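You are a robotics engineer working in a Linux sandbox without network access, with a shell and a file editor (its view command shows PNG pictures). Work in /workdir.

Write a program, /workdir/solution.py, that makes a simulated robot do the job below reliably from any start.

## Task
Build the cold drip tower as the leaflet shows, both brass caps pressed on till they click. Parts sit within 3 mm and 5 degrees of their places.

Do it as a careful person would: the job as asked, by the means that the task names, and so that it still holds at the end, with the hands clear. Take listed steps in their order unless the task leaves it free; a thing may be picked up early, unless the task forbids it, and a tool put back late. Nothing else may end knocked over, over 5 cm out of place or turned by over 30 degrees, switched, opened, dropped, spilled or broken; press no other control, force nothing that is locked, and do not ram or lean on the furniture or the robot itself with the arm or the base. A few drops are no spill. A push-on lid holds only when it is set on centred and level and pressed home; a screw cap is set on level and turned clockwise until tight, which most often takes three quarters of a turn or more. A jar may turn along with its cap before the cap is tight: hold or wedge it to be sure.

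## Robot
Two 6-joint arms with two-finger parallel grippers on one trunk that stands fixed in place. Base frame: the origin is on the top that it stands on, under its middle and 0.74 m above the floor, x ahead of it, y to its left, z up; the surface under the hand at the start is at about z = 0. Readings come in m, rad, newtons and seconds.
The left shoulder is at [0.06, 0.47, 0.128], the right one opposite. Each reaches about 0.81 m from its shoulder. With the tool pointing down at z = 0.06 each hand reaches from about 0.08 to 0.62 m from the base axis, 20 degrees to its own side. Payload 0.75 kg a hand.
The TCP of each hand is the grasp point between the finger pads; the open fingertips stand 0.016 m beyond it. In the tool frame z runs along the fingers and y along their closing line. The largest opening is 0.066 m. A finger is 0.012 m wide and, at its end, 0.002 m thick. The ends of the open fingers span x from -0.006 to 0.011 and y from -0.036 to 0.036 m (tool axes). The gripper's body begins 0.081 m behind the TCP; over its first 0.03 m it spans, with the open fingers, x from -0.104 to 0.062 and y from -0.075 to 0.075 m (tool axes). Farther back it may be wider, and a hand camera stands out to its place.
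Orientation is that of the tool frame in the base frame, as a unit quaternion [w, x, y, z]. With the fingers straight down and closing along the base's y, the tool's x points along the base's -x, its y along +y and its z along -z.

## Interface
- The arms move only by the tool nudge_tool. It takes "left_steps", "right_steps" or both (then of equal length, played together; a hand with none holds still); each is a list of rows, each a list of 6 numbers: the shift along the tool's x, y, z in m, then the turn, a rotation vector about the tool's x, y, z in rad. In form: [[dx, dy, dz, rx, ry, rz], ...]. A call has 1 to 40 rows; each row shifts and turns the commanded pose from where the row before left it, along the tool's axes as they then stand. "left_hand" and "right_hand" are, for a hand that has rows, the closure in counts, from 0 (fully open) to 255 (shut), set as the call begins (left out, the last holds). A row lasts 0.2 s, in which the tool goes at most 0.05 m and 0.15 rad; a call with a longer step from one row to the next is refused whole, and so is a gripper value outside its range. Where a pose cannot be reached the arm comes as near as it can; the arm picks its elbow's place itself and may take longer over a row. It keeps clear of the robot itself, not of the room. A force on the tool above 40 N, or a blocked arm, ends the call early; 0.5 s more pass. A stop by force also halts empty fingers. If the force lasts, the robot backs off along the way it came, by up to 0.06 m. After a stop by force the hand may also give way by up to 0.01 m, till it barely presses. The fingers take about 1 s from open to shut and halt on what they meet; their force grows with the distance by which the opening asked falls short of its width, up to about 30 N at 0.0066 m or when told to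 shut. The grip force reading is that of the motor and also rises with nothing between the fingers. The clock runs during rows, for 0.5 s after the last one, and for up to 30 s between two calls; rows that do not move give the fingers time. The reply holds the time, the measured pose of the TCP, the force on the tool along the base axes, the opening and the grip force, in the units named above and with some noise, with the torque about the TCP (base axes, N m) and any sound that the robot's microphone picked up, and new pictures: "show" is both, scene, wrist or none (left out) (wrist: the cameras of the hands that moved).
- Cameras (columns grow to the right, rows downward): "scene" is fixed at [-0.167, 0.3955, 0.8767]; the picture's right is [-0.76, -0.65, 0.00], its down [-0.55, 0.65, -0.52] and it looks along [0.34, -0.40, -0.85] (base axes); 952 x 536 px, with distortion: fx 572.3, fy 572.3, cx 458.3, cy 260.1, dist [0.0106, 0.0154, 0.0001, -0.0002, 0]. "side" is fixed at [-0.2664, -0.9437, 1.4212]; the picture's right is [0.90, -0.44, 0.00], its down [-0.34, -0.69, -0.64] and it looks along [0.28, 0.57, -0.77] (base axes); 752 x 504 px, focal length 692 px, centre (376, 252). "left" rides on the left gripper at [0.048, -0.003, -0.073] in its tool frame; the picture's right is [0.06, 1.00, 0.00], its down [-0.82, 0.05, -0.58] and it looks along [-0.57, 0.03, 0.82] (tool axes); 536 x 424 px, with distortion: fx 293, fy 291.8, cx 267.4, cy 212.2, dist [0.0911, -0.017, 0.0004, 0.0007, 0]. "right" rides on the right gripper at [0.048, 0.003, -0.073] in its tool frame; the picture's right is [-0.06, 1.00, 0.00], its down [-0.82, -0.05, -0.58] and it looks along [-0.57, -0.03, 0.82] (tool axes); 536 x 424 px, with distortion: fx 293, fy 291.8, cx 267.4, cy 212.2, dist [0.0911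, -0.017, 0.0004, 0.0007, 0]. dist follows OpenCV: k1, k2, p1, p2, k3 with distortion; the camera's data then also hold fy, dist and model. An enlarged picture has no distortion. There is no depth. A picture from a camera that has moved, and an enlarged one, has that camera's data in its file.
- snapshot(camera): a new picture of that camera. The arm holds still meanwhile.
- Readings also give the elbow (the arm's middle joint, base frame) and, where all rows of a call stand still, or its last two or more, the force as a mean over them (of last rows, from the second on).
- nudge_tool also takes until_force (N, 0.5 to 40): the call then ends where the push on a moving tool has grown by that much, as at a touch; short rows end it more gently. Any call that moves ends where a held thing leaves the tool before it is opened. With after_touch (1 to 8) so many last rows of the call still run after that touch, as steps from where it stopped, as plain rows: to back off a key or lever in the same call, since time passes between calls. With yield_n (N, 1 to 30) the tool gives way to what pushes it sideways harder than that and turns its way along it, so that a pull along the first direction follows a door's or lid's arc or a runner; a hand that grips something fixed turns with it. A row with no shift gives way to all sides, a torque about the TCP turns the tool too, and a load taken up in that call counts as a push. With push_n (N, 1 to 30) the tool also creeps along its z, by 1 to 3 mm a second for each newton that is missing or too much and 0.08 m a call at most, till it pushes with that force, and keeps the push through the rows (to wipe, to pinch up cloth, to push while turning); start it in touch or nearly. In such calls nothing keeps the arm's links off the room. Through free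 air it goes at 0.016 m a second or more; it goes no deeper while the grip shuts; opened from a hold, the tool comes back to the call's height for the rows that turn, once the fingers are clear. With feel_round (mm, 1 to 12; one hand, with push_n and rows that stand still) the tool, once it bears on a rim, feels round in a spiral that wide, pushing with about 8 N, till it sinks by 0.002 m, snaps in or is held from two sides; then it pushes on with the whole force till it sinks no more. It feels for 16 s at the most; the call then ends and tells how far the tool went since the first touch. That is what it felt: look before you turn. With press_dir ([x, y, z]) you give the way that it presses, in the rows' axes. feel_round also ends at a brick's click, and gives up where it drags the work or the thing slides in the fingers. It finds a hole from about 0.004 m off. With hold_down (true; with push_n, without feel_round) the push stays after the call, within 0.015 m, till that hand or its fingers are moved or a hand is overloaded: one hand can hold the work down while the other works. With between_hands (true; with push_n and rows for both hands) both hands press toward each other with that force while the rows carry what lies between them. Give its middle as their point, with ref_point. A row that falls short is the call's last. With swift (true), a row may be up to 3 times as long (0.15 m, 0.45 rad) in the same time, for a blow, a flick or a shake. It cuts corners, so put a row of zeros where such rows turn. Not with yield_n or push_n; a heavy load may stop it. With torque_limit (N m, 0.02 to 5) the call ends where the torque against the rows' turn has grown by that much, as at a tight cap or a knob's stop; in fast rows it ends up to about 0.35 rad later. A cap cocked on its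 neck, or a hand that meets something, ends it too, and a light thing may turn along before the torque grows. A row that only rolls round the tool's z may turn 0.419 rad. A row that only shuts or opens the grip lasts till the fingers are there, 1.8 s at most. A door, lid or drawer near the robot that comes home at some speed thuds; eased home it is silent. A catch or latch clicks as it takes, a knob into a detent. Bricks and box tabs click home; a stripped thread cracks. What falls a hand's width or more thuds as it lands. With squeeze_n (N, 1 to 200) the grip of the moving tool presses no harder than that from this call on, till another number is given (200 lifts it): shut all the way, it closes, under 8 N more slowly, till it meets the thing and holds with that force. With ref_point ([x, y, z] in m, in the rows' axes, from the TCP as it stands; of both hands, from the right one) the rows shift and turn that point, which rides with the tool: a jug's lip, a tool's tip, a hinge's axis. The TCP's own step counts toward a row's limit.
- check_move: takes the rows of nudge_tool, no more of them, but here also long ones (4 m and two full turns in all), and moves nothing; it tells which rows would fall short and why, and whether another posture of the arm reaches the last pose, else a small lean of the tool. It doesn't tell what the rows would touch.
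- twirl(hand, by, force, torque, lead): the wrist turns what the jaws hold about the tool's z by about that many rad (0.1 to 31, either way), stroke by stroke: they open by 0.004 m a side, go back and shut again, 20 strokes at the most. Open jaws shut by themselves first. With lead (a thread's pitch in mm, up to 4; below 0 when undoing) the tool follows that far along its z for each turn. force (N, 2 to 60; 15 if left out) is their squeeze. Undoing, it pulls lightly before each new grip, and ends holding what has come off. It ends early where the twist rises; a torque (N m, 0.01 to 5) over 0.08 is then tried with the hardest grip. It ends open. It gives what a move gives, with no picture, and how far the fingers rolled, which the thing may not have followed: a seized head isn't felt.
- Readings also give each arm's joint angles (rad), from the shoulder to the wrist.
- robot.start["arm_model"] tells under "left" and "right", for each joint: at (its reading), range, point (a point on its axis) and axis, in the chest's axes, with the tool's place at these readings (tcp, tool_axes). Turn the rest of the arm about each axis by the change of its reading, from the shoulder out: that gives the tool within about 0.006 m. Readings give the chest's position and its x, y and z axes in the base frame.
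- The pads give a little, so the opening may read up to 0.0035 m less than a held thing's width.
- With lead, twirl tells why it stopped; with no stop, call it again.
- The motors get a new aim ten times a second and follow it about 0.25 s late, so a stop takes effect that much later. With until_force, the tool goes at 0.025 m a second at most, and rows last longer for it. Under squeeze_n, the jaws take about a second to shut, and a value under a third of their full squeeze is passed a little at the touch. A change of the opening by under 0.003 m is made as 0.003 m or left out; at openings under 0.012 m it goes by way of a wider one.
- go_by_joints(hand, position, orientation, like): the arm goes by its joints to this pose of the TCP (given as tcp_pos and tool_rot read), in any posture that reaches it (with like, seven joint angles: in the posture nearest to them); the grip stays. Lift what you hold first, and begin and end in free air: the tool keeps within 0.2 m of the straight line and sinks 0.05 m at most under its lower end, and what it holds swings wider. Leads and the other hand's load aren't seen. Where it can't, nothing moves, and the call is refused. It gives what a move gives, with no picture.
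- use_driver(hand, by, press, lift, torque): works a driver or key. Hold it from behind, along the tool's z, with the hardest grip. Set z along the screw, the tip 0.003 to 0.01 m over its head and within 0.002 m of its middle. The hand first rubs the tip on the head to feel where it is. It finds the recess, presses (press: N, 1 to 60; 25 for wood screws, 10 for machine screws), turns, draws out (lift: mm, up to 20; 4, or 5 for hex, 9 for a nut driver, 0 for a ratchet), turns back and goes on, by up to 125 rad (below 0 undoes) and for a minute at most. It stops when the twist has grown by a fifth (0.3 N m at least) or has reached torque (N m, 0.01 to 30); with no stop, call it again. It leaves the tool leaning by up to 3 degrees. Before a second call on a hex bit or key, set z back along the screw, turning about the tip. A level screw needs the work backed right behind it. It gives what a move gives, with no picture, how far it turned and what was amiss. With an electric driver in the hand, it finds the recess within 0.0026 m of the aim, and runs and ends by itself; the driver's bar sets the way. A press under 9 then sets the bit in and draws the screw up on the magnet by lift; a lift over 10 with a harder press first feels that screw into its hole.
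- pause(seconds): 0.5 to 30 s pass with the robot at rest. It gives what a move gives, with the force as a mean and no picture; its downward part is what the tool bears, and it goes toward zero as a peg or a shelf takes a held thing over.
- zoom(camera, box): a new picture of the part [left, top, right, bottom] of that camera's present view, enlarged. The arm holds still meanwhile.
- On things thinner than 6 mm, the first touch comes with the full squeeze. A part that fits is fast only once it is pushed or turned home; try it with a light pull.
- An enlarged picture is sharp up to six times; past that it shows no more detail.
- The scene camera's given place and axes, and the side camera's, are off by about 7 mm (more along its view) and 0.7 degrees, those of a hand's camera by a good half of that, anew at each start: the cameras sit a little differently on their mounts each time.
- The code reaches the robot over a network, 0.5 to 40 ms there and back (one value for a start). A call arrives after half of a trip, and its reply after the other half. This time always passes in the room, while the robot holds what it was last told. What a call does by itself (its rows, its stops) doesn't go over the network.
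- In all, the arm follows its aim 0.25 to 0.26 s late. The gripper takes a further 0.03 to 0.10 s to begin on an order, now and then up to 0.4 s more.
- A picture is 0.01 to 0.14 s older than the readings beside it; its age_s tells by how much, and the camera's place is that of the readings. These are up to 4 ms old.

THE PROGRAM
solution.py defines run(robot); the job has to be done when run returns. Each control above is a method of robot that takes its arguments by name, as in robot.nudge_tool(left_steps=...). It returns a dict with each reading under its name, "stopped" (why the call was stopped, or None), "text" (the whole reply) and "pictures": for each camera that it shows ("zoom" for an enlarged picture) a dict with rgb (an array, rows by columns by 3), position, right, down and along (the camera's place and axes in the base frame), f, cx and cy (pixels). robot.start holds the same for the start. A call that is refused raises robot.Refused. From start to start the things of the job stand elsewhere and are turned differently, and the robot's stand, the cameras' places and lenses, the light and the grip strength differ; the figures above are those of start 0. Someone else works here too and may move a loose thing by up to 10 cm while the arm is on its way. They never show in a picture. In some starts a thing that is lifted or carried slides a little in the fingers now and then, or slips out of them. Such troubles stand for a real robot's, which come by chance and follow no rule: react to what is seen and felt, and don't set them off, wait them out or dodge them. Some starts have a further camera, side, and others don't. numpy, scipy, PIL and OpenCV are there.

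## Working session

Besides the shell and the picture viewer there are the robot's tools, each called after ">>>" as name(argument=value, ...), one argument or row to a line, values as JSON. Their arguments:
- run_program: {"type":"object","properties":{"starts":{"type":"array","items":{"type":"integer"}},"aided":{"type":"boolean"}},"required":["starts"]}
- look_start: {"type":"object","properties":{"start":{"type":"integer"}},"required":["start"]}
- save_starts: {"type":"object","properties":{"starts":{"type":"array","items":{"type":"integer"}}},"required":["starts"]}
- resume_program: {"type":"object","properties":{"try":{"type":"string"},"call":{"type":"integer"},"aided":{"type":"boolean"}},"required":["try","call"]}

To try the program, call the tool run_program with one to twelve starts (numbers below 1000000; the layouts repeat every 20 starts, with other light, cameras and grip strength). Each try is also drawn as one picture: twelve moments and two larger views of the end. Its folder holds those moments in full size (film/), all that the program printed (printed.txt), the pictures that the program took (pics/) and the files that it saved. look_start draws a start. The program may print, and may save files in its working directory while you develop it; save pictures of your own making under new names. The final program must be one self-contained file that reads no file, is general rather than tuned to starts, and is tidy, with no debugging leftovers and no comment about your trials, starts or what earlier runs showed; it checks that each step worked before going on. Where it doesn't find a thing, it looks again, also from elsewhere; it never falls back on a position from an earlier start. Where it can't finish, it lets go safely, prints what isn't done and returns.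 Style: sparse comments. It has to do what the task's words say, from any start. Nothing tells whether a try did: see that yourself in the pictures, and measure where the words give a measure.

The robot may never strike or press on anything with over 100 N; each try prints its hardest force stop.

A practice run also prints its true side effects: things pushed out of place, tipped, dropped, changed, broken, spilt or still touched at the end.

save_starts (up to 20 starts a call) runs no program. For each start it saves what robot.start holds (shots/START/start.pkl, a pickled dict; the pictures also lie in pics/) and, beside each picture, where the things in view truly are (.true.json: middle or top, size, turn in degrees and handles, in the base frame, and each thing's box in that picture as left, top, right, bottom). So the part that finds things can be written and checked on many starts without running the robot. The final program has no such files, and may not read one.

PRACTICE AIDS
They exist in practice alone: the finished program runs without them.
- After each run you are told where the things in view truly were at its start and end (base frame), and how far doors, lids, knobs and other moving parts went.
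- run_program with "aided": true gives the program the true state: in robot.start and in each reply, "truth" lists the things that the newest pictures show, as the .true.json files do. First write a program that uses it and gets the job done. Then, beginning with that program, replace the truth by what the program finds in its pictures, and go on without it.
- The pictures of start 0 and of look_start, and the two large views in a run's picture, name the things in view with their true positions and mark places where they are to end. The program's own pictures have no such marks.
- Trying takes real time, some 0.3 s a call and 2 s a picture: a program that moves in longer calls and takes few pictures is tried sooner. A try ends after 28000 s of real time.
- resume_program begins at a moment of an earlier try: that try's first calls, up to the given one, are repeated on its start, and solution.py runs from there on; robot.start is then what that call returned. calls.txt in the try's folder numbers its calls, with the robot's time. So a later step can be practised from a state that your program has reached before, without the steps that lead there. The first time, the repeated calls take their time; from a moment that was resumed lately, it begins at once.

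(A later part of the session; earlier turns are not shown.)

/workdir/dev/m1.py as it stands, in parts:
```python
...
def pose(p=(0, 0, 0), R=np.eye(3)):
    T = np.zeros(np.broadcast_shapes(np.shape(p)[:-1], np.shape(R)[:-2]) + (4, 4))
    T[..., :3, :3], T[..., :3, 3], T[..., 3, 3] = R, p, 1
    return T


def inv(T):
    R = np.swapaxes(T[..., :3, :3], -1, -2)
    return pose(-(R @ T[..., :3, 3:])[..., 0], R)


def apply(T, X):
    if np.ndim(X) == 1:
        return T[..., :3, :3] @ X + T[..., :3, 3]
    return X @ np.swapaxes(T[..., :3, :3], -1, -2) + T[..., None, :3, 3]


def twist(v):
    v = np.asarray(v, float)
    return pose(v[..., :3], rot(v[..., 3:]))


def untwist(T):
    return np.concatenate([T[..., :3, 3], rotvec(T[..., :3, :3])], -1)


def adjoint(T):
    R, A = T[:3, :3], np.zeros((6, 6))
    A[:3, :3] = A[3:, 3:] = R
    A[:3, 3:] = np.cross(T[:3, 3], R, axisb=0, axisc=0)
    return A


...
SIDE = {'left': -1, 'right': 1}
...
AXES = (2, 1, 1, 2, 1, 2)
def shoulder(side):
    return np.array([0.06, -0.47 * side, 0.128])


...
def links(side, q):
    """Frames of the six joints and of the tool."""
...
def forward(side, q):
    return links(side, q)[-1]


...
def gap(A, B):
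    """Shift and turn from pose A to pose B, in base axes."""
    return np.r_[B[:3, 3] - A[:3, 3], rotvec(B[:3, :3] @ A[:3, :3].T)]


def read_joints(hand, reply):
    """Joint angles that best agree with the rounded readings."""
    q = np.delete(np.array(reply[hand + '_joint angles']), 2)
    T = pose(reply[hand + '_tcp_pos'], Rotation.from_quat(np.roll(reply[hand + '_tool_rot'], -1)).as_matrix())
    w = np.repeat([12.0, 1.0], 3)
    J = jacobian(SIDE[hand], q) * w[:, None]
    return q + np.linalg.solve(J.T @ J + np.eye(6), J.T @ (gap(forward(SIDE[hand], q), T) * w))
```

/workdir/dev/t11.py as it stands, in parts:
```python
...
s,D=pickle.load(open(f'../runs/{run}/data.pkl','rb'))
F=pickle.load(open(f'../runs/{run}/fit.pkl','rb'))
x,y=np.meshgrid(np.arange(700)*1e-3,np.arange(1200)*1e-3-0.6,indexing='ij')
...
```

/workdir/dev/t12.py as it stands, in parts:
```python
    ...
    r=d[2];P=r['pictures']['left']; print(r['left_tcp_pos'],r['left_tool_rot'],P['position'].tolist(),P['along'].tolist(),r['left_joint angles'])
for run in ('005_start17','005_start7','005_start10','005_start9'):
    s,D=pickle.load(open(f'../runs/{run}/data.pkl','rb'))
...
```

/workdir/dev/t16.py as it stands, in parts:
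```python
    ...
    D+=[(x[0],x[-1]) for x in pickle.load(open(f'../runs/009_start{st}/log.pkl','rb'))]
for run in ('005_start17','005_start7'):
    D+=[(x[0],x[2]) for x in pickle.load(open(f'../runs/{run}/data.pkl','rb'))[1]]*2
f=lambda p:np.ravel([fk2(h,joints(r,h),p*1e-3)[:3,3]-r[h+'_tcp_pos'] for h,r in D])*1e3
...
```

>>> run_program(
  starts=[30,31,32,33,34,35,36,37,38,39],
  aided=true,
)

```text
start 30: the program ran to its end; ended at 33 s after 13 calls; force stops 0; side effects: none; picture: runs/011_start30/film.png
truly, at the start (base frame, m): drip tower base middle [0.307, -0.021, 0.017], turned 141.0 degrees; long dark post middle [0.368, 0.33, 0.064], turned -90.0 degrees; short pale post middle [0.368, -0.31, 0.057], turned -90.0 degrees; wooden deck middle [0.436, 0.265, 0.015], turned -90.0 degrees; long dark post middle [0.368, 0.27, 0.064], turned -90.0 degrees; short pale post middle [0.368, -0.37, 0.057], turned -90.0 degrees; wooden deck middle [0.436, -0.305, 0.015], turned -90.0 degrees; glass carafe middle [0.32, 0.131, 0.04], turned 108.0 degrees; white carafe lid middle [0.152, 0.295, 0.007], turned 146.0 degrees; amber coffee chamber middle [0.286, 0.361, 0.037], turned -4.0 degrees; filter plunger middle [0.293, 0.22, 0.037], turned 22.0 degrees; black chamber lid middle [0.233, 0.285, 0.017], turned -90.0 degrees; blue water glass middle [0.243, -0.174, 0.04], turned -178.0 degrees; drip needle middle [0.333, -0.174, 0.051], turned 92.0 degrees; blue lid middle [0.272, -0.389, 0.017], turned -143.0 degrees; brass cap middle [0.297, 0.286, 0.021], turned -118.0 degrees
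truly, at the end (base frame, m): drip tower base middle [0.307, -0.021, 0.017], turned 141.0 degrees; long dark post middle [0.368, 0.33, 0.064], turned -90.0 degrees; short pale post middle [0.368, -0.31, 0.057], turned -90.0 degrees; wooden deck middle [0.436, 0.265, 0.015], turned -90.0 degrees; long dark post middle [0.368, 0.27, 0.064], turned -90.0 degrees; short pale post middle [0.368, -0.37, 0.057], turned -90.0 degrees; wooden deck middle [0.436, -0.305, 0.015], turned -90.0 degrees; glass carafe middle [0.32, 0.131, 0.04], turned 108.0 degrees; white carafe lid middle [0.152, 0.295, 0.007], turned 146.0 degrees; amber coffee chamber middle [0.286, 0.361, 0.037], turned -4.0 degrees; filter plunger middle [0.293, 0.22, 0.037], turned 22.0 degrees; black chamber lid middle [0.233, 0.285, 0.017], turned -90.0 degrees; blue water glass middle [0.243, -0.174, 0.04], turned -178.0 degrees; drip needle middle [0.333, -0.174, 0.051], turned 92.0 degrees; blue lid middle [0.272, -0.389, 0.017], turned -143.0 degrees; brass cap middle [0.297, 0.286, 0.021], turned -118.0 degrees

start 31: the program ran to its end; ended at 32 s after 13 calls; force stops 0; side effects: none; picture: runs/011_start31/film.png
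truly, at the start (base frame, m): drip tower base middle [0.265, -0.014, 0.017], turned -64.0 degrees; long dark post middle [0.361, 0.339, 0.064], turned -88.0 degrees; short pale post middle [0.368, -0.31, 0.057], turned -90.0 degrees; wooden deck middle [0.432, 0.277, 0.015], turned -88.0 degrees; long dark post middle [0.364, 0.279, 0.064], turned -88.0 degrees; short pale post middle [0.368, -0.37, 0.057], turned -90.0 degrees; wooden deck middle [0.436, -0.305, 0.015], turned -90.0 degrees; glass carafe middle [0.362, 0.179, 0.04], turned -88.0 degrees; white carafe lid middle [0.183, 0.223, 0.012], turned 179.0 degrees; amber coffee chamber middle [0.296, 0.313, 0.037], turned -89.0 degrees; filter plunger middle [0.291, 0.227, 0.037], turned -88.0 degrees; black chamber lid middle [0.211, 0.299, 0.017], turned 103.0 degrees; blue water glass middle [0.268, -0.22, 0.04], turned -90.0 degrees; drip needle middle [0.33, -0.378, 0.051], turned -173.0 degrees; blue lid middle [0.268, -0.33, 0.017], turned -90.0 degrees; brass cap middle [0.39, 0.107, 0.01], turned -1.0 degrees
truly, at the end (base frame, m): drip tower base middle [0.265, -0.014, 0.017], turned -64.0 degrees; long dark post middle [0.361, 0.339, 0.064], turned -88.0 degrees; short pale post middle [0.368, -0.31, 0.057], turned -90.0 degrees; wooden deck middle [0.432, 0.277, 0.015], turned -88.0 degrees; long dark post middle [0.364, 0.279, 0.064], turned -88.0 degrees; short pale post middle [0.368, -0.37, 0.057], turned -90.0 degrees; wooden deck middle [0.436, -0.305, 0.015], turned -90.0 degrees; glass carafe middle [0.362, 0.179, 0.04], turned -88.0 degrees; white carafe lid middle [0.183, 0.223, 0.012], turned 179.0 degrees; amber coffee chamber middle [0.296, 0.313, 0.037], turned -89.0 degrees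; filter plunger middle [0.291, 0.227, 0.037], turned -88.0 degrees; black chamber lid middle [0.211, 0.299, 0.017], turned 103.0 degrees; blue water glass middle [0.268, -0.22, 0.04], turned -90.0 degrees; drip needle middle [0.33, -0.378, 0.051], turned -173.0 degrees; blue lid middle [0.268, -0.33, 0.017], turned -90.0 degrees; brass cap middle [0.39, 0.107, 0.01], turned -1.0 degrees

start 32: the program ran to its end; ended at 32 s after 13 calls; force stops 0; side effects: none; picture: runs/011_start32/film.png
truly, at the start (base frame, m): drip tower base middle [0.285, 0.033, 0.017], turned -93.0 degrees; long dark post middle [0.368, 0.38, 0.064], turned -90.0 degrees; short pale post middle [0.368, -0.26, 0.057], turned -90.0 degrees; wooden deck middle [0.436, 0.315, 0.015], turned -90.0 degrees; long dark post middle [0.368, 0.32, 0.064], turned -90.0 degrees; short pale post middle [0.368, -0.32, 0.057], turned -90.0 degrees; wooden deck middle [0.436, -0.255, 0.015], turned -90.0 degrees; glass carafe middle [0.363, 0.22, 0.04], turned -90.0 degrees; white carafe lid middle [0.215, 0.269, 0.017], turned -179.0 degrees; amber coffee chamber middle [0.266, 0.475, 0.024], turned -180.0 degrees; filter plunger middle [0.294, 0.179, 0.037], turned 102.0 degrees; black chamber lid middle [0.233, 0.335, 0.017], turned -90.0 degrees; blue water glass middle [0.162, -0.026, 0.03], turned 179.0 degrees; drip needle middle [0.36, -0.166, 0.051], turned -171.0 degrees; blue lid middle [0.304, -0.361, 0.015], turned -149.0 degrees; brass cap middle [0.289, 0.232, 0.021], turned 169.0 degrees
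truly, at the end (base frame, m): drip tower base middle [0.285, 0.033, 0.017], turned -93.0 degrees; long dark post middle [0.368, 0.38, 0.064], turned -90.0 degrees; short pale post middle [0.368, -0.26, 0.057], turned -90.0 degrees; wooden deck middle [0.436, 0.315, 0.015], turned -90.0 degrees; long dark post middle [0.368, 0.32, 0.064], turned -90.0 degrees; short pale post middle [0.368, -0.32, 0.057], turned -90.0 degrees; wooden deck middle [0.436, -0.255, 0.015], turned -90.0 degrees; glass carafe middle [0.363, 0.22, 0.04], turned -90.0 degrees; white carafe lid middle [0.215, 0.269, 0.017], turned -179.0 degrees; amber coffee chamber middle [0.266, 0.475, 0.024], turned -180.0 degrees; filter plunger middle [0.294, 0.179, 0.037], turned 102.0 degrees; black chamber lid middle [0.233, 0.335, 0.017], turned -90.0 degrees; blue water glass middle [0.162, -0.026, 0.03], turned 179.0 degrees; drip needle middle [0.36, -0.166, 0.051], turned -171.0 degrees; blue lid middle [0.304, -0.361, 0.015], turned -149.0 degrees; brass cap middle [0.289, 0.232, 0.021], turned 169.0 degrees

start 33: the program ran to its end; ended at 32 s after 13 calls; force stops 0; side effects: none; picture: runs/011_start33/film.png
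truly, at the start (base frame, m): drip tower base middle [0.26, 0.032, 0.017], turned -5.0 degrees; long dark post middle [0.368, 0.33, 0.064], turned -90.0 degrees; short pale post middle [0.368, -0.31, 0.057], turned -90.0 degrees; wooden deck middle [0.448, 0.341, 0.015], turned -91.0 degrees; long dark post middle [0.368, 0.27, 0.064], turned -90.0 degrees; short pale post middle [0.368, -0.37, 0.057], turned -90.0 degrees; wooden deck middle [0.442, -0.39, 0.015], turned 104.0 degrees; glass carafe middle [0.416, 0.189, 0.04], turned -13.0 degrees; white carafe lid middle [0.248, 0.139, 0.017], turned -59.0 degrees; amber coffee chamber middle [0.213, 0.335, 0.037], turned 55.0 degrees; filter plunger middle [0.293, 0.245, 0.037], turned -90.0 degrees; black chamber lid middle [0.139, 0.257, 0.007], turned 57.0 degrees; blue water glass middle [0.209, -0.088, 0.03], turned 124.0 degrees; drip needle middle [0.332, -0.185, 0.051], turned 91.0 degrees; blue lid middle [0.279, -0.37, 0.017], turned -104.0 degrees; brass cap middle [0.403, 0.09, 0.01], turned -127.0 degrees
truly, at the end (base frame, m): drip tower base middle [0.26, 0.032, 0.017], turned -5.0 degrees; long dark post middle [0.368, 0.33, 0.064], turned -90.0 degrees; short pale post middle [0.368, -0.31, 0.057], turned -90.0 degrees; wooden deck middle [0.448, 0.341, 0.015], turned -91.0 degrees; long dark post middle [0.368, 0.27, 0.064], turned -90.0 degrees; short pale post middle [0.368, -0.37, 0.057], turned -90.0 degrees; wooden deck middle [0.442, -0.39, 0.015], turned 104.0 degrees; glass carafe middle [0.416, 0.189, 0.04], turned -13.0 degrees; white carafe lid middle [0.248, 0.139, 0.017], turned -59.0 degrees; amber coffee chamber middle [0.213, 0.335, 0.037], turned 55.0 degrees; filter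 plunger middle [0.293, 0.245, 0.037], turned -90.0 degrees; black chamber lid middle [0.139, 0.257, 0.007], turned 57.0 degrees; blue water glass middle [0.209, -0.088, 0.03], turned 124.0 degrees; drip needle middle [0.332, -0.185, 0.051], turned 91.0 degrees; blue lid middle [0.279, -0.37, 0.017], turned -104.0 degrees; brass cap middle [0.403, 0.09, 0.01], turned -127.0 degrees

start 34: the program ran to its end; ended at 33 s after 13 calls; force stops 0; side effects: none; picture: runs/011_start34/film.png
truly, at the start (base frame, m): drip tower base middle [0.23, -0.007, 0.017], turned -99.0 degrees; long dark post middle [0.368, 0.33, 0.064], turned -90.0 degrees; short pale post middle [0.368, -0.31, 0.057], turned -90.0 degrees; wooden deck middle [0.465, 0.315, 0.015], turned 109.0 degrees; long dark post middle [0.368, 0.27, 0.064], turned -90.0 degrees; short pale post middle [0.368, -0.37, 0.057], turned -90.0 degrees; wooden deck middle [0.436, -0.305, 0.015], turned -90.0 degrees; glass carafe middle [0.363, 0.17, 0.04], turned -90.0 degrees; white carafe lid middle [0.191, 0.24, 0.013], turned 72.0 degrees; amber coffee chamber middle [0.305, 0.428, 0.024], turned -3.0 degrees; filter plunger middle [0.307, 0.258, 0.037], turned -172.0 degrees; black chamber lid middle [0.216, 0.327, 0.017], turned -126.0 degrees; blue water glass middle [0.177, -0.158, 0.03], turned 89.0 degrees; drip needle middle [0.278, -0.393, 0.051], turned -95.0 degrees; blue lid middle [0.267, -0.294, 0.017], turned -124.0 degrees; brass cap middle [0.306, 0.162, 0.021], turned 151.0 degrees
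truly, at the end (base frame, m): drip tower base middle [0.23, -0.007, 0.017], turned -99.0 degrees; long dark post middle [0.368, 0.33, 0.064], turned -90.0 degrees; short pale post middle [0.368, -0.31, 0.057], turned -90.0 degrees; wooden deck middle [0.465, 0.315, 0.015], turned 109.0 degrees; long dark post middle [0.368, 0.27, 0.064], turned -90.0 degrees; short pale post middle [0.368, -0.37, 0.057], turned -90.0 degrees; wooden deck middle [0.436, -0.305, 0.015], turned -90.0 degrees; glass carafe middle [0.363, 0.17, 0.04], turned -90.0 degrees; white carafe lid middle [0.191, 0.24, 0.013], turned 72.0 degrees; amber coffee chamber middle [0.305, 0.428, 0.024], turned -3.0 degrees; filter plunger middle [0.307, 0.258, 0.037], turned -172.0 degrees; black chamber lid middle [0.216, 0.327, 0.017], turned -126.0 degrees; blue water glass middle [0.177, -0.158, 0.03], turned 89.0 degrees; drip needle middle [0.278, -0.393, 0.051], turned -95.0 degrees; blue lid middle [0.267, -0.294, 0.017], turned -124.0 degrees; brass cap middle [0.306, 0.162, 0.021], turned 151.0 degrees

start 35: the program ran to its end; ended at 32 s after 13 calls; force stops 0; side effects: none; picture: runs/011_start35/film.png
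truly, at the start (base frame, m): drip tower base middle [0.329, -0.068, 0.017], turned -10.0 degrees; long dark post middle [0.368, 0.33, 0.064], turned -90.0 degrees; short pale post middle [0.368, -0.31, 0.057], turned -90.0 degrees; wooden deck middle [0.436, 0.265, 0.015], turned -90.0 degrees; long dark post middle [0.368, 0.27, 0.064], turned -90.0 degrees; short pale post middle [0.368, -0.37, 0.057], turned -90.0 degrees; wooden deck middle [0.461, -0.367, 0.015], turned -111.0 degrees; glass carafe middle [0.378, 0.103, 0.037], turned 28.0 degrees; white carafe lid middle [0.267, 0.182, 0.017], turned -81.0 degrees; amber coffee chamber middle [0.293, 0.325, 0.037], turned -90.0 degrees; filter plunger middle [0.293, 0.245, 0.037], turned -90.0 degrees; black chamber lid middle [0.205, 0.268, 0.017], turned 158.0 degrees; blue water glass middle [0.268, -0.22, 0.04], turned -90.0 degrees; drip needle middle [0.325, -0.222, 0.051], turned -8.0 degrees; blue lid middle [0.279, -0.304, 0.017], turned -96.0 degrees; brass cap middle [0.441, 0.118, 0.021], turned 96.0 degrees
truly, at the end (base frame, m): drip tower base middle [0.329, -0.068, 0.017], turned -10.0 degrees; long dark post middle [0.368, 0.33, 0.064], turned -90.0 degrees; short pale post middle [0.368, -0.31, 0.057], turned -90.0 degrees; wooden deck middle [0.436, 0.265, 0.015], turned -90.0 degrees; long dark post middle [0.368, 0.27, 0.064], turned -90.0 degrees; short pale post middle [0.368, -0.37, 0.057], turned -90.0 degrees; wooden deck middle [0.461, -0.367, 0.015], turned -111.0 degrees; glass carafe middle [0.378, 0.103, 0.037], turned 28.0 degrees; white carafe lid middle [0.267, 0.182, 0.017], turned -81.0 degrees; amber coffee chamber middle [0.293, 0.325, 0.037], turned -90.0 degrees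; filter plunger middle [0.293, 0.245, 0.037], turned -90.0 degrees; black chamber lid middle [0.205, 0.268, 0.017], turned 158.0 degrees; blue water glass middle [0.268, -0.22, 0.04], turned -90.0 degrees; drip needle middle [0.325, -0.222, 0.051], turned -8.0 degrees; blue lid middle [0.279, -0.304, 0.017], turned -96.0 degrees; brass cap middle [0.441, 0.118, 0.021], turned 96.0 degrees

start 36: the program ran to its end; ended at 33 s after 13 calls; force stops 0; side effects: none; picture: runs/011_start36/film.png
truly, at the start (base frame, m): drip tower base middle [0.306, -0.084, 0.017], turned 179.0 degrees; long dark post middle [0.368, 0.33, 0.064], turned -90.0 degrees; short pale post middle [0.368, -0.31, 0.057], turned -90.0 degrees; wooden deck middle [0.436, 0.265, 0.015], turned -90.0 degrees; long dark post middle [0.368, 0.27, 0.064], turned -90.0 degrees; short pale post middle [0.368, -0.37, 0.057], turned -90.0 degrees; wooden deck middle [0.462, -0.38, 0.015], turned -60.0 degrees; glass carafe middle [0.379, 0.124, 0.04], turned -32.0 degrees; white carafe lid middle [0.226, 0.141, 0.017], turned -125.0 degrees; amber coffee chamber middle [0.293, 0.325, 0.037], turned -90.0 degrees; filter plunger middle [0.293, 0.245, 0.037], turned -90.0 degrees; black chamber lid middle [0.189, 0.285, 0.013], turned -53.0 degrees; blue water glass middle [0.141, -0.044, 0.03], turned -47.0 degrees; drip needle middle [0.295, -0.394, 0.051], turned 167.0 degrees; blue lid middle [0.268, -0.33, 0.017], turned -90.0 degrees; brass cap middle [0.371, 0.236, 0.021], turned -87.0 degrees
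truly, at the end (base frame, m): drip tower base middle [0.306, -0.084, 0.017], turned 179.0 degrees; long dark post middle [0.368, 0.33, 0.064], turned -90.0 degrees; short pale post middle [0.368, -0.31, 0.057], turned -90.0 degrees; wooden deck middle [0.436, 0.265, 0.015], turned -90.0 degrees; long dark post middle [0.368, 0.27, 0.064], turned -90.0 degrees; short pale post middle [0.368, -0.37, 0.057], turned -90.0 degrees; wooden deck middle [0.462, -0.38, 0.015], turned -60.0 degrees; glass carafe middle [0.379, 0.124, 0.04], turned -32.0 degrees; white carafe lid middle [0.226, 0.141, 0.017], turned -125.0 degrees; amber coffee chamber middle [0.293, 0.325, 0.037], turned -90.0 degrees; filter plunger middle [0.293, 0.245, 0.037], turned -90.0 degrees; black chamber lid middle [0.189, 0.285, 0.013], turned -53.0 degrees; blue water glass middle [0.141, -0.044, 0.03], turned -47.0 degrees; drip needle middle [0.295, -0.394, 0.051], turned 167.0 degrees; blue lid middle [0.268, -0.33, 0.017], turned -90.0 degrees; brass cap middle [0.371, 0.236, 0.021], turned -87.0 degrees

start 37: the program ran to its end; ended at 32 s after 13 calls; force stops 0; side effects: none; picture: runs/011_start37/film.png
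truly, at the start (base frame, m): drip tower base middle [0.304, -0.001, 0.017], turned -31.0 degrees; long dark post middle [0.368, 0.33, 0.064], turned -90.0 degrees; short pale post middle [0.368, -0.31, 0.057], turned -90.0 degrees; wooden deck middle [0.436, 0.265, 0.015], turned -90.0 degrees; long dark post middle [0.368, 0.27, 0.064], turned -90.0 degrees; short pale post middle [0.368, -0.37, 0.057], turned -90.0 degrees; wooden deck middle [0.436, -0.305, 0.015], turned -90.0 degrees; glass carafe middle [0.363, 0.17, 0.04], turned -90.0 degrees; white carafe lid middle [0.282, 0.167, 0.017], turned -92.0 degrees; amber coffee chamber middle [0.293, 0.325, 0.037], turned -90.0 degrees; filter plunger middle [0.293, 0.245, 0.037], turned -90.0 degrees; black chamber lid middle [0.178, 0.217, 0.007], turned -95.0 degrees; blue water glass middle [0.158, -0.157, 0.03], turned 66.0 degrees; drip needle middle [0.329, -0.205, 0.051], turned 126.0 degrees; blue lid middle [0.268, -0.33, 0.017], turned -90.0 degrees; brass cap middle [0.447, 0.117, 0.021], turned 103.0 degrees
truly, at the end (base frame, m): drip tower base middle [0.304, -0.001, 0.017], turned -31.0 degrees; long dark post middle [0.368, 0.33, 0.064], turned -90.0 degrees; short pale post middle [0.368, -0.31, 0.057], turned -90.0 degrees; wooden deck middle [0.436, 0.265, 0.015], turned -90.0 degrees; long dark post middle [0.368, 0.27, 0.064], turned -90.0 degrees; short pale post middle [0.368, -0.37, 0.057], turned -90.0 degrees; wooden deck middle [0.436, -0.305, 0.015], turned -90.0 degrees; glass carafe middle [0.363, 0.17, 0.04], turned -90.0 degrees; white carafe lid middle [0.282, 0.167, 0.017], turned -92.0 degrees; amber coffee chamber middle [0.293, 0.325, 0.037], turned -90.0 degrees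; filter plunger middle [0.293, 0.245, 0.037], turned -90.0 degrees; black chamber lid middle [0.178, 0.217, 0.007], turned -95.0 degrees; blue water glass middle [0.158, -0.157, 0.03], turned 66.0 degrees; drip needle middle [0.329, -0.205, 0.051], turned 126.0 degrees; blue lid middle [0.268, -0.33, 0.017], turned -90.0 degrees; brass cap middle [0.447, 0.117, 0.021], turned 103.0 degrees

start 38: the program ran to its end; ended at 32 s after 13 calls; force stops 0; side effects: none; picture: runs/011_start38/film.png
truly, at the start (base frame, m): drip tower base middle [0.296, 0.0, 0.017], turned 6.0 degrees; long dark post middle [0.368, 0.38, 0.064], turned -90.0 degrees; short pale post middle [0.369, -0.25, 0.057], turned -89.0 degrees; wooden deck middle [0.436, 0.315, 0.015], turned -90.0 degrees; long dark post middle [0.368, 0.32, 0.064], turned -90.0 degrees; short pale post middle [0.37, -0.31, 0.057], turned -89.0 degrees; wooden deck middle [0.479, -0.325, 0.014], turned -123.0 degrees; glass carafe middle [0.363, 0.22, 0.04], turned -90.0 degrees; white carafe lid middle [0.269, 0.179, 0.017], turned -53.0 degrees; amber coffee chamber middle [0.293, 0.375, 0.037], turned -90.0 degrees; filter plunger middle [0.293, 0.295, 0.037], turned -90.0 degrees; black chamber lid middle [0.182, 0.347, 0.009], turned 55.0 degrees; blue water glass middle [0.136, 0.021, 0.03], turned -161.0 degrees; drip needle middle [0.327, -0.137, 0.051], turned 114.0 degrees; blue lid middle [0.294, -0.343, 0.017], turned -133.0 degrees; brass cap middle [0.423, 0.167, 0.021], turned 90.0 degrees
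truly, at the end (base frame, m): drip tower base middle [0.296, 0.0, 0.017], turned 6.0 degrees; long dark post middle [0.368, 0.38, 0.064], turned -90.0 degrees; short pale post middle [0.369, -0.25, 0.057], turned -89.0 degrees; wooden deck middle [0.436, 0.315, 0.015], turned -90.0 degrees; long dark post middle [0.368, 0.32, 0.064], turned -90.0 degrees; short pale post middle [0.37, -0.31, 0.057], turned -89.0 degrees; wooden deck middle [0.479, -0.325, 0.014], turned -123.0 degrees; glass carafe middle [0.363, 0.22, 0.04], turned -90.0 degrees; white carafe lid middle [0.269, 0.179, 0.017], turned -53.0 degrees; amber coffee chamber middle [0.293, 0.375, 0.037], turned -90.0 degrees; filter plunger middle [0.293, 0.295, 0.037], turned -90.0 degrees; black chamber lid middle [0.182, 0.347, 0.009], turned 55.0 degrees; blue water glass middle [0.136, 0.021, 0.03], turned -161.0 degrees; drip needle middle [0.327, -0.137, 0.051], turned 114.0 degrees; blue lid middle [0.294, -0.343, 0.017], turned -133.0 degrees; brass cap middle [0.423, 0.167, 0.021], turned 90.0 degrees

start 39: the program ran to its end; ended at 32 s after 13 calls; force stops 0; side effects: none; picture: runs/011_start39/film.png
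truly, at the start (base frame, m): drip tower base middle [0.333, -0.022, 0.017], turned 107.0 degrees; long dark post middle [0.368, 0.33, 0.064], turned -90.0 degrees; short pale post middle [0.368, -0.31, 0.057], turned -90.0 degrees; wooden deck middle [0.436, 0.265, 0.015], turned -90.0 degrees; long dark post middle [0.368, 0.27, 0.064], turned -90.0 degrees; short pale post middle [0.368, -0.37, 0.057], turned -90.0 degrees; wooden deck middle [0.436, -0.305, 0.015], turned -90.0 degrees; glass carafe middle [0.363, 0.17, 0.04], turned -90.0 degrees; white carafe lid middle [0.147, 0.238, 0.007], turned 167.0 degrees; amber coffee chamber middle [0.293, 0.325, 0.037], turned -90.0 degrees; filter plunger middle [0.293, 0.245, 0.037], turned -90.0 degrees; black chamber lid middle [0.197, 0.324, 0.015], turned 122.0 degrees; blue water glass middle [0.184, -0.096, 0.03], turned 173.0 degrees; drip needle middle [0.281, -0.41, 0.041], turned 179.0 degrees; blue lid middle [0.331, -0.205, 0.017], turned 171.0 degrees; brass cap middle [0.306, 0.167, 0.021], turned 108.0 degrees
truly, at the end (base frame, m): drip tower base middle [0.333, -0.022, 0.017], turned 107.0 degrees; long dark post middle [0.368, 0.33, 0.064], turned -90.0 degrees; short pale post middle [0.368, -0.31, 0.057], turned -90.0 degrees; wooden deck middle [0.436, 0.265, 0.015], turned -90.0 degrees; long dark post middle [0.368, 0.27, 0.064], turned -90.0 degrees; short pale post middle [0.368, -0.37, 0.057], turned -90.0 degrees; wooden deck middle [0.436, -0.305, 0.015], turned -90.0 degrees; glass carafe middle [0.363, 0.17, 0.04], turned -90.0 degrees; white carafe lid middle [0.147, 0.238, 0.007], turned 167.0 degrees; amber coffee chamber middle [0.293, 0.325, 0.037], turned -90.0 degrees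; filter plunger middle [0.293, 0.245, 0.037], turned -90.0 degrees; black chamber lid middle [0.197, 0.324, 0.015], turned 122.0 degrees; blue water glass middle [0.184, -0.096, 0.03], turned 173.0 degrees; drip needle middle [0.281, -0.41, 0.041], turned 179.0 degrees; blue lid middle [0.331, -0.205, 0.017], turned 171.0 degrees; brass cap middle [0.306, 0.167, 0.021], turned 108.0 degrees
```

```bash
cd /workdir/dev; cat > data.py <<'E'
import pickle,glob
def survey(st):
    return pickle.load(open(glob.glob(f'/workdir/runs/0*_start{st}/data.pkl')[0],'rb'))
E
cat > t20.py <<'E'
from m1 import *
import data
np.set_printoptions(linewidth=220,suppress=True,precision=4)
for h in SIDE:
  A=[]
  for st in range(20,40):
    s,D=data.survey(st)
    M=np.array([inv(forward(SIDE[h],read_joints(h,r)))@pose(P['position'],Rotation.from_matrix(np.c_[P['right'],P['down'],P['along']]).as_matrix()) for r in D for P in [r['pictures'][h]]])
    A.append(untwist(M).mean(0))
    if st<23: print(h,untwist(M).std(0),D[0]['pictures'][h]['f'],D[0]['pictures'][h]['cx'],D[0]['pictures'][h]['dist'])
  print(np.mean(A,0),np.std(A,0))
E
python3 t20.py; OMP_NUM_THREADS=1 python3 t7.py | grep "mode 2" | cut -c1-330
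```

```text
left [0.0007 0.0005 0.0002 0.0009 0.0006 0.0007] 293.0 267.4 [ 0.0911 -0.017   0.0004  0.0007  0.    ]
left [0.0004 0.0005 0.0001 0.0009 0.0009 0.0003] 293.0 267.4 [ 0.0911 -0.017   0.0004  0.0007  0.    ]
left [0.0005 0.0006 0.0001 0.0006 0.0004 0.0006] 293.0 267.4 [ 0.0911 -0.017   0.0004  0.0007  0.    ]
[ 0.0478 -0.0028 -0.0729 -0.4902 -0.4615  1.4596] [0.0007 0.0004 0.0002 0.0004 0.0006 0.0009]
right [0.0007 0.0006 0.0002 0.0008 0.0009 0.0005] 293.0 267.4 [ 0.0911 -0.017   0.0004  0.0007  0.    ]
right [0.0005 0.0005 0.0002 0.001  0.0006 0.0004] 293.0 267.4 [ 0.0911 -0.017   0.0004  0.0007  0.    ]
right [0.0005 0.0006 0.0001 0.0007 0.0005 0.0006] 293.0 267.4 [ 0.0911 -0.017   0.0004  0.0007  0.    ]
[ 0.0477  0.0029 -0.0737 -0.4687 -0.4979  1.5743] [0.0005 0.0004 0.0001 0.0004 0.0006 0.0009]
 mode 2 rms mm [0.54 0.84 0.52] deg [0.15 0.07 0.1 ] off [ 0.14  1.68 -1.52 -0.6  -1.48 -1.87] mount [ 2.53 -1.35 -4.37] [-0.44 -1.    1.57] ('sag', array([ -1.07,  -9.34,  -5.09,   5.95,   4.33, -10.72,  -7.37])) (array([-6.78,  0.05, -4.83]), array([0.34, 0.26, 0.05]))
 mode 2 rms mm [0.54 0.65 0.5 ] deg [0.1  0.08 0.11] off [-0.36 -0.44 -0.32  2.46 -0.96  2.21] mount [  2.42   1.79 -12.06] [-0.09 -1.5   1.63] ('sag', array([-0.72,  2.25,  1.19,  4.87, -8.66, -2.44,  8.2 ])) (array([ 2.29, -2.58, -4.28]), array([-0.18, -0.41, -0.31]))
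 mode 2 rms mm [1.04 0.97 0.74] deg [0.13 0.08 0.12] off [-0.18 -0.3   0.37  1.47 -0.96  0.14] mount [-0.83  1.69  3.33] [-0.37 -0.45 -0.48] ('sag', array([ -2.27,   0.6 ,   8.27,  -6.66, -11.6 , -12.05,  -3.03])) (array([-4.78,  2.21, -9.01]), array([0.52, 0.34, 0.31]))
 mode 2 rms mm [0.57 0.63 0.41] deg [0.09 0.09 0.08] off [ 0.28  1.48 -1.03 -1.9   0.61 -0.66] mount [-0.76 -1.78 -4.93] [-0.03  0.17 -0.69] ('sag', array([  0.54, -12.78,  -2.18,   7.78,   2.76,   1.01,   0.67])) (array([ 0.54,  1.71, -3.12]), array([-0.35,  0.44,  0.31]))
 mode 2 rms mm [0.78 0.78 0.63] deg [0.13 0.15 0.07] off [-0.43 -0.11 -0.26  2.16 -0.95  0.84] mount [-0.67  2.65  1.01] [-0.08  0.52 -0.66] ('sag', array([ -1.37,   1.06,   8.26,  -2.59, -18.16, -17.29,   6.25])) (array([-2.04,  1.63, -7.88]), array([0.43, 0.26, 0.49]))
 mode 2 rms mm [0.33 0.68 0.4 ] deg [0.13 0.08 0.06] off [-0.11 -0.44 -0.25  0.52  2.08  1.36] mount [ 2.81 -0.57  2.75] [ 0.   -0.75  1.13] ('sag', array([ 0.15,  1.81, -8.33, -1.02, 10.03, -0.72, -6.17])) (array([ 3.84, -2.  , -0.67]), array([-0.03,  0.42, -0.01]))
 mode 2 rms mm [0.57 1.06 0.58] deg [0.11 0.08 0.08] off [ 0.57  4.33 -4.22 -3.49 -0.67 -0.05] mount [-2.23  2.3  -2.76] [-0.03 -0.04  0.04] ('sag', array([ -0.53, -28.54,  -7.9 ,  24.74,  10.66,  -6.19, -10.65])) (array([-5.71, -0.14, -9.75]), array([ 0.8 ,  0.25, -0.42]))
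 mode 2 rms mm [0.78 1.16 0.66] deg [0.16 0.13 0.06] off [-0.26  2.14 -1.52  1.04  1.99  1.32] mount [ 3.89 -1.56 -9.42] [-0.34 -0.69  1.12] ('sag', array([  0.95, -16.91,   3.49,   9.28,   1.63, -10.26, -12.69])) (array([ 5.92, -1.9 , -6.74]), array([-0.32,  0.56, -0.1 ]))
```

```bash
cd /workdir/dev; cat > t20.py <<'E'
from m1 import *
import data
np.set_printoptions(linewidth=220,suppress=True,precision=2)
NOM={'left':twist([0.0478,-0.0028,-0.0729,-0.4902,-0.4615,1.4596]),'right':twist([0.0477,0.0029,-0.0737,-0.4687,-0.4979,1.5743])}
for st in (20,21,22,23):
  s,D=data.survey(st); print(s['chest position'],s['chest axes'])
  for h in SIDE:
    M=np.array([gap(forward(SIDE[h],read_joints(h,r))@NOM[h],pose(P['position'],Rotation.from_matrix(np.c_[P['right'],P['down'],P['along']]).as_matrix())) for r in D for P in [r['pictures'][h]]])*1e3
    print(h,M.mean(0),M.std(0))
print(M, [r['pictures'][h]['age_s'] for r in D], D[0]['pictures'][h]['position'])
E
python3 t20.py
```

```text
[-0.0, 0.0001, 0.1279] [[1.0, 0.0, 0.0], [0.0, 1.0, 0.0], [0.0, 0.0, 1.0]]
left [ 0.31  0.98  0.09 -0.97 -0.16 -0.36] [0.12 0.1  0.1  0.58 0.55 0.59]
right [ 0.27 -1.14  0.18 -1.13 -0.23 -0.54] [0.15 0.12 0.13 0.39 0.31 0.46]
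[-0.0, -0.0001, 0.1281] [[1.0, 0.0, 0.0], [0.0, 1.0, 0.0], [0.0, 0.0, 1.0]]
left [ 0.81  0.12  0.19 -0.27 -0.68  1.96] [0.19 0.11 0.12 0.54 0.54 0.26]
right [-0.68 -0.61 -0.03 -0.21 -0.62  1.69] [0.13 0.16 0.12 0.66 0.59 0.43]
[0.0, 0.0001, 0.1279] [[1.0, 0.0004, 0.0], [-0.0004, 1.0, 0.0], [0.0, 0.0, 1.0]]
left [-0.97  0.43  0.11 -0.37 -0.3   0.79] [0.12 0.18 0.12 0.34 0.43 0.54]
right [ 0.96  0.08  0.06 -0.21 -0.48  0.79] [0.1  0.2  0.13 0.48 0.41 0.62]
[0.0001, 0.0001, 0.1281] [[1.0, 0.0004, 0.0], [-0.0004, 1.0, 0.0], [0.0, 0.0, 1.0]]
left [-0.55  0.64  0.03  0.1  -0.67 -1.43] [0.14 0.15 0.11 0.65 0.51 0.64]
right [ 0.8  -0.36 -0.06  0.3  -0.74 -1.68] [0.18 0.18 0.1  0.5  0.44 0.6 ]
[[ 0.81 -0.03  0.    0.33 -1.39 -1.34]
 [ 0.93 -0.36 -0.12 -0.05 -0.31 -1.19]
 [ 0.72 -0.58  0.01  0.99 -0.56 -1.38]
 [ 1.04 -0.38 -0.1   0.11 -0.86 -1.21]
 [ 0.94 -0.13  0.15  0.42 -1.48 -0.9 ]
 [ 0.98 -0.59 -0.22  0.45 -0.3  -1.98]
 [ 1.   -0.28 -0.06 -0.13 -1.32 -1.32]
 [ 0.69 -0.22 -0.   -0.6  -0.71 -2.16]
 [ 0.6  -0.44 -0.23  1.13 -0.53 -1.96]
 [ 0.67 -0.61 -0.06 -0.08 -0.54 -1.88]
 [ 0.45 -0.38 -0.08  0.73 -0.21 -3.12]] [0.097, 0.068, 0.088, 0.093, 0.074, 0.095, 0.095, 0.094, 0.099, 0.07, 0.086] [ 0.37 -0.12  0.35]
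```

```bash
cd /workdir/dev; cat > t21.py <<'E'
from m1 import *
import pickle
from scipy.optimize import minimize
np.set_printoptions(linewidth=220,suppress=True,precision=2)
def mount(s):
    return pose([0.048,0.003*s,-0.073],Rotation.from_matrix(np.c_[[-0.06*s,1,0.001],[-.817,-.049*s,-.575],[-.574,-.035*s,.818]]).as_matrix())
MID=np.array([0.7,0.1,1.6,0,1.3,0])
def basis(s,q):
    F=links(s,q); cols=[];names=[]
    ax=[np.r_[0,0,0,np.eye(3)[a]*(s if a==2 else 1)] for a in AXES]
    W=[adjoint(f)@a for f,a in zip(F,ax)]
    coms=[(1,(F[1][:3,3]+F[2][:3,3])/2,0.8),(2,(F[2][:3,3]+F[3][:3,3])/2,0.7),(5,apply(F[5],np.array([0,0,0.07])),0.9)]
    for j in range(6):
        for n,f in (('off',1),('gain',q[j]-MID[j]),('quad',(q[j]-MID[j])**2),('sin',np.sin(q[j])),('cos',np.cos(q[j])),('sin2',np.sin(2*q[j])),('cos2',np.cos(2*q[j]))):
            cols.append(W[j]*f); names.append((n if n in('off','gain','quad') else 'h'+n[3:])+('A' if j<3 else 'W'))
        tq=sum(W[j][3:]@np.cross(c-F[j][:3,3],[0,0,-9.8*m]) for k,c,m in coms if k>=j)
        cols.append(W[j]*tq/3); names.append(f'tq{j}')
    for nm,f in (('base',pose(shoulder(s))),('sh',F[1]),('el',F[2]),('wr',F[3]),('wr',F[4]),('tool',F[6])):
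        A=adjoint(f)
        for k in range(6): cols.append(A[:,k]*(0.1 if k<3 else 1)); names.append(nm+('T' if k<3 else 'R'))
    return np.array(cols).T,names
sets=[]
for run in ('005_start17','005_start7','005_start10','005_start9'):
    st,D=pickle.load(open(f'../runs/{run}/data.pkl','rb')); Fit=pickle.load(open(f'../runs/{run}/fit.pkl','rb'))
    for h,s in SIDE.items():
        B=[];y=[];N=[];Q=[];seen=[]
        for k,hh,C,ql,n,H in Fit:
            if hh!=h or ql<0.6: continue
            q=read_joints(h,D[k][2])
            C0=forward(s,q)@mount(s); b,names=basis(s,q); e=untwist(inv(C0)@C)
            B.append(adjoint(inv(C0@twist(e/2)))@b); y.append(e); N.append(np.linalg.inv(H)); Q.append(q)
        sets.append((np.vstack(B),np.concatenate(y),N,np.array(Q)))
G=sorted(set(names)); gi=np.array([G.index(n) for n in names])
from scipy.linalg import block_diag,cho_factor,cho_solve
sets=[(B,y,block_diag(*N),Q) for B,y,N,Q in sets]
def nll(x):
    v=np.exp(2*x); tot=0; g=np.zeros_like(x)
    for B,y,N,Q in sets:
        n=len(Q); Dt=np.tile([1,1,1,0,0,0],n); 
        K=(B*v[gi])@B.T+N*v[-3]+np.diag(Dt*v[-2]+(1-Dt)*v[-1]); c=cho_factor(K); Ki=cho_solve(c,np.eye(len(y))); a=Ki@y
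        tot+=.5*y@a+np.log(np.diag(c[0])).sum(); M=Ki-np.outer(a,a)
        d=np.einsum('ij,ij->j',B,M@B); g[:len(G)]+=np.bincount(gi,d)*v[:len(G)]
        g[-3]+=(M*N).sum()*v[-3]; g[-2]+=np.diag(M)@Dt*v[-2]; g[-1]+=np.diag(M)@(1-Dt)*v[-1]
    return tot,g
r=minimize(nll,np.log(np.r_[np.full(len(G),0.005),1,3e-4,1e-3]),jac=True,method='L-BFGS-B',bounds=[(-10,2)]*(len(G)+3))
print(r.fun,{g:round(float(np.exp(x))*1e3,2) for g,x in zip(G+['N','wt','wr'],r.x)})
v=np.exp(2*r.x)
for B,y,N,Q in sets:
    n=len(Q); Dt=np.tile([1,1,1,0,0,0],n); K=(B*v[gi])@B.T+N*v[-3]+np.diag(Dt*v[-2]+(1-Dt)*v[-1]); x=v[gi]*(B.T@np.linalg.solve(K,y))
    print(np.array([x[i] for i,n in enumerate(names) if n[:2]=='tq'])*1e3,x[-36:-30]*1e3,(y-B@x).reshape(-1,6).std(0)*1e3)
E
OMP_NUM_THREADS=2 python3 t21.py
```

```text
-14350.170373638746 {'baseR': 6.08, 'baseT': 34.11, 'elR': 1.1, 'elT': 7.68, 'gainA': 1.32, 'gainW': 0.16, 'h2A': 0.41, 'h2W': 0.36, 'hA': 0.07, 'hW': 0.05, 'offA': 6.12, 'offW': 34.86, 'quadA': 0.05, 'quadW': 0.18, 'shR': 1.22, 'shT': 7.85, 'toolR': 4.32, 'toolT': 37.56, 'tq0': 5.0, 'tq1': 0.05, 'tq2': 5.41, 'tq3': 33.25, 'tq4': 30.31, 'tq5': 5.0, 'wrR': 1.24, 'wrT': 7.45, 'N': 1977.13, 'wt': 0.19, 'wr': 0.51}
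[  0.    -0.    -5.37 -30.17 -24.18   0.  ] [-59.75  -8.11 -26.61   5.73   5.45  -1.29] [0.69 0.81 0.49 2.4  1.89 1.69]
[  0.    -0.    -0.84 -26.99 -22.48   0.  ] [  2.33 -19.71 -22.14  -1.27  -7.33  -5.4 ] [0.71 0.71 0.45 1.81 2.02 1.66]
[  0.    -0.    -4.96 -22.55  -8.32   0.  ] [-44.67 -11.73 -22.48   3.62   4.68   5.02] [0.84 1.07 0.47 3.45 2.83 1.47]
[ 0.   -0.   -2.91 -1.52 -1.21 -0.  ] [34.36 15.38  3.77 -5.35  4.75  5.53] [0.74 0.69 0.42 1.98 2.12 1.59]
[  0.    -0.    -6.57 -57.77 -44.15  -0.  ] [-43.23   2.   -43.11   4.42   2.15   7.2 ] [0.93 0.77 0.68 2.2  2.66 1.49]
[  0.    -0.    -6.47 -19.67  -7.08  -0.  ] [ 61.21  -3.59 -27.42  -3.19   8.88  -0.72] [0.68 0.72 0.34 2.1  1.91 1.23]
[  0.    -0.     0.6  -34.76 -37.57   0.  ] [ -5.09 -35.34 -41.55   9.16   2.55  -9.36] [0.97 1.36 0.55 3.81 2.95 1.42]
[  0.     0.     1.85 -34.42 -46.77  -0.  ] [ 72.37  -4.16 -40.1   -5.9    6.43  -3.1 ] [1.16 1.78 0.62 5.72 3.43 1.61]
```

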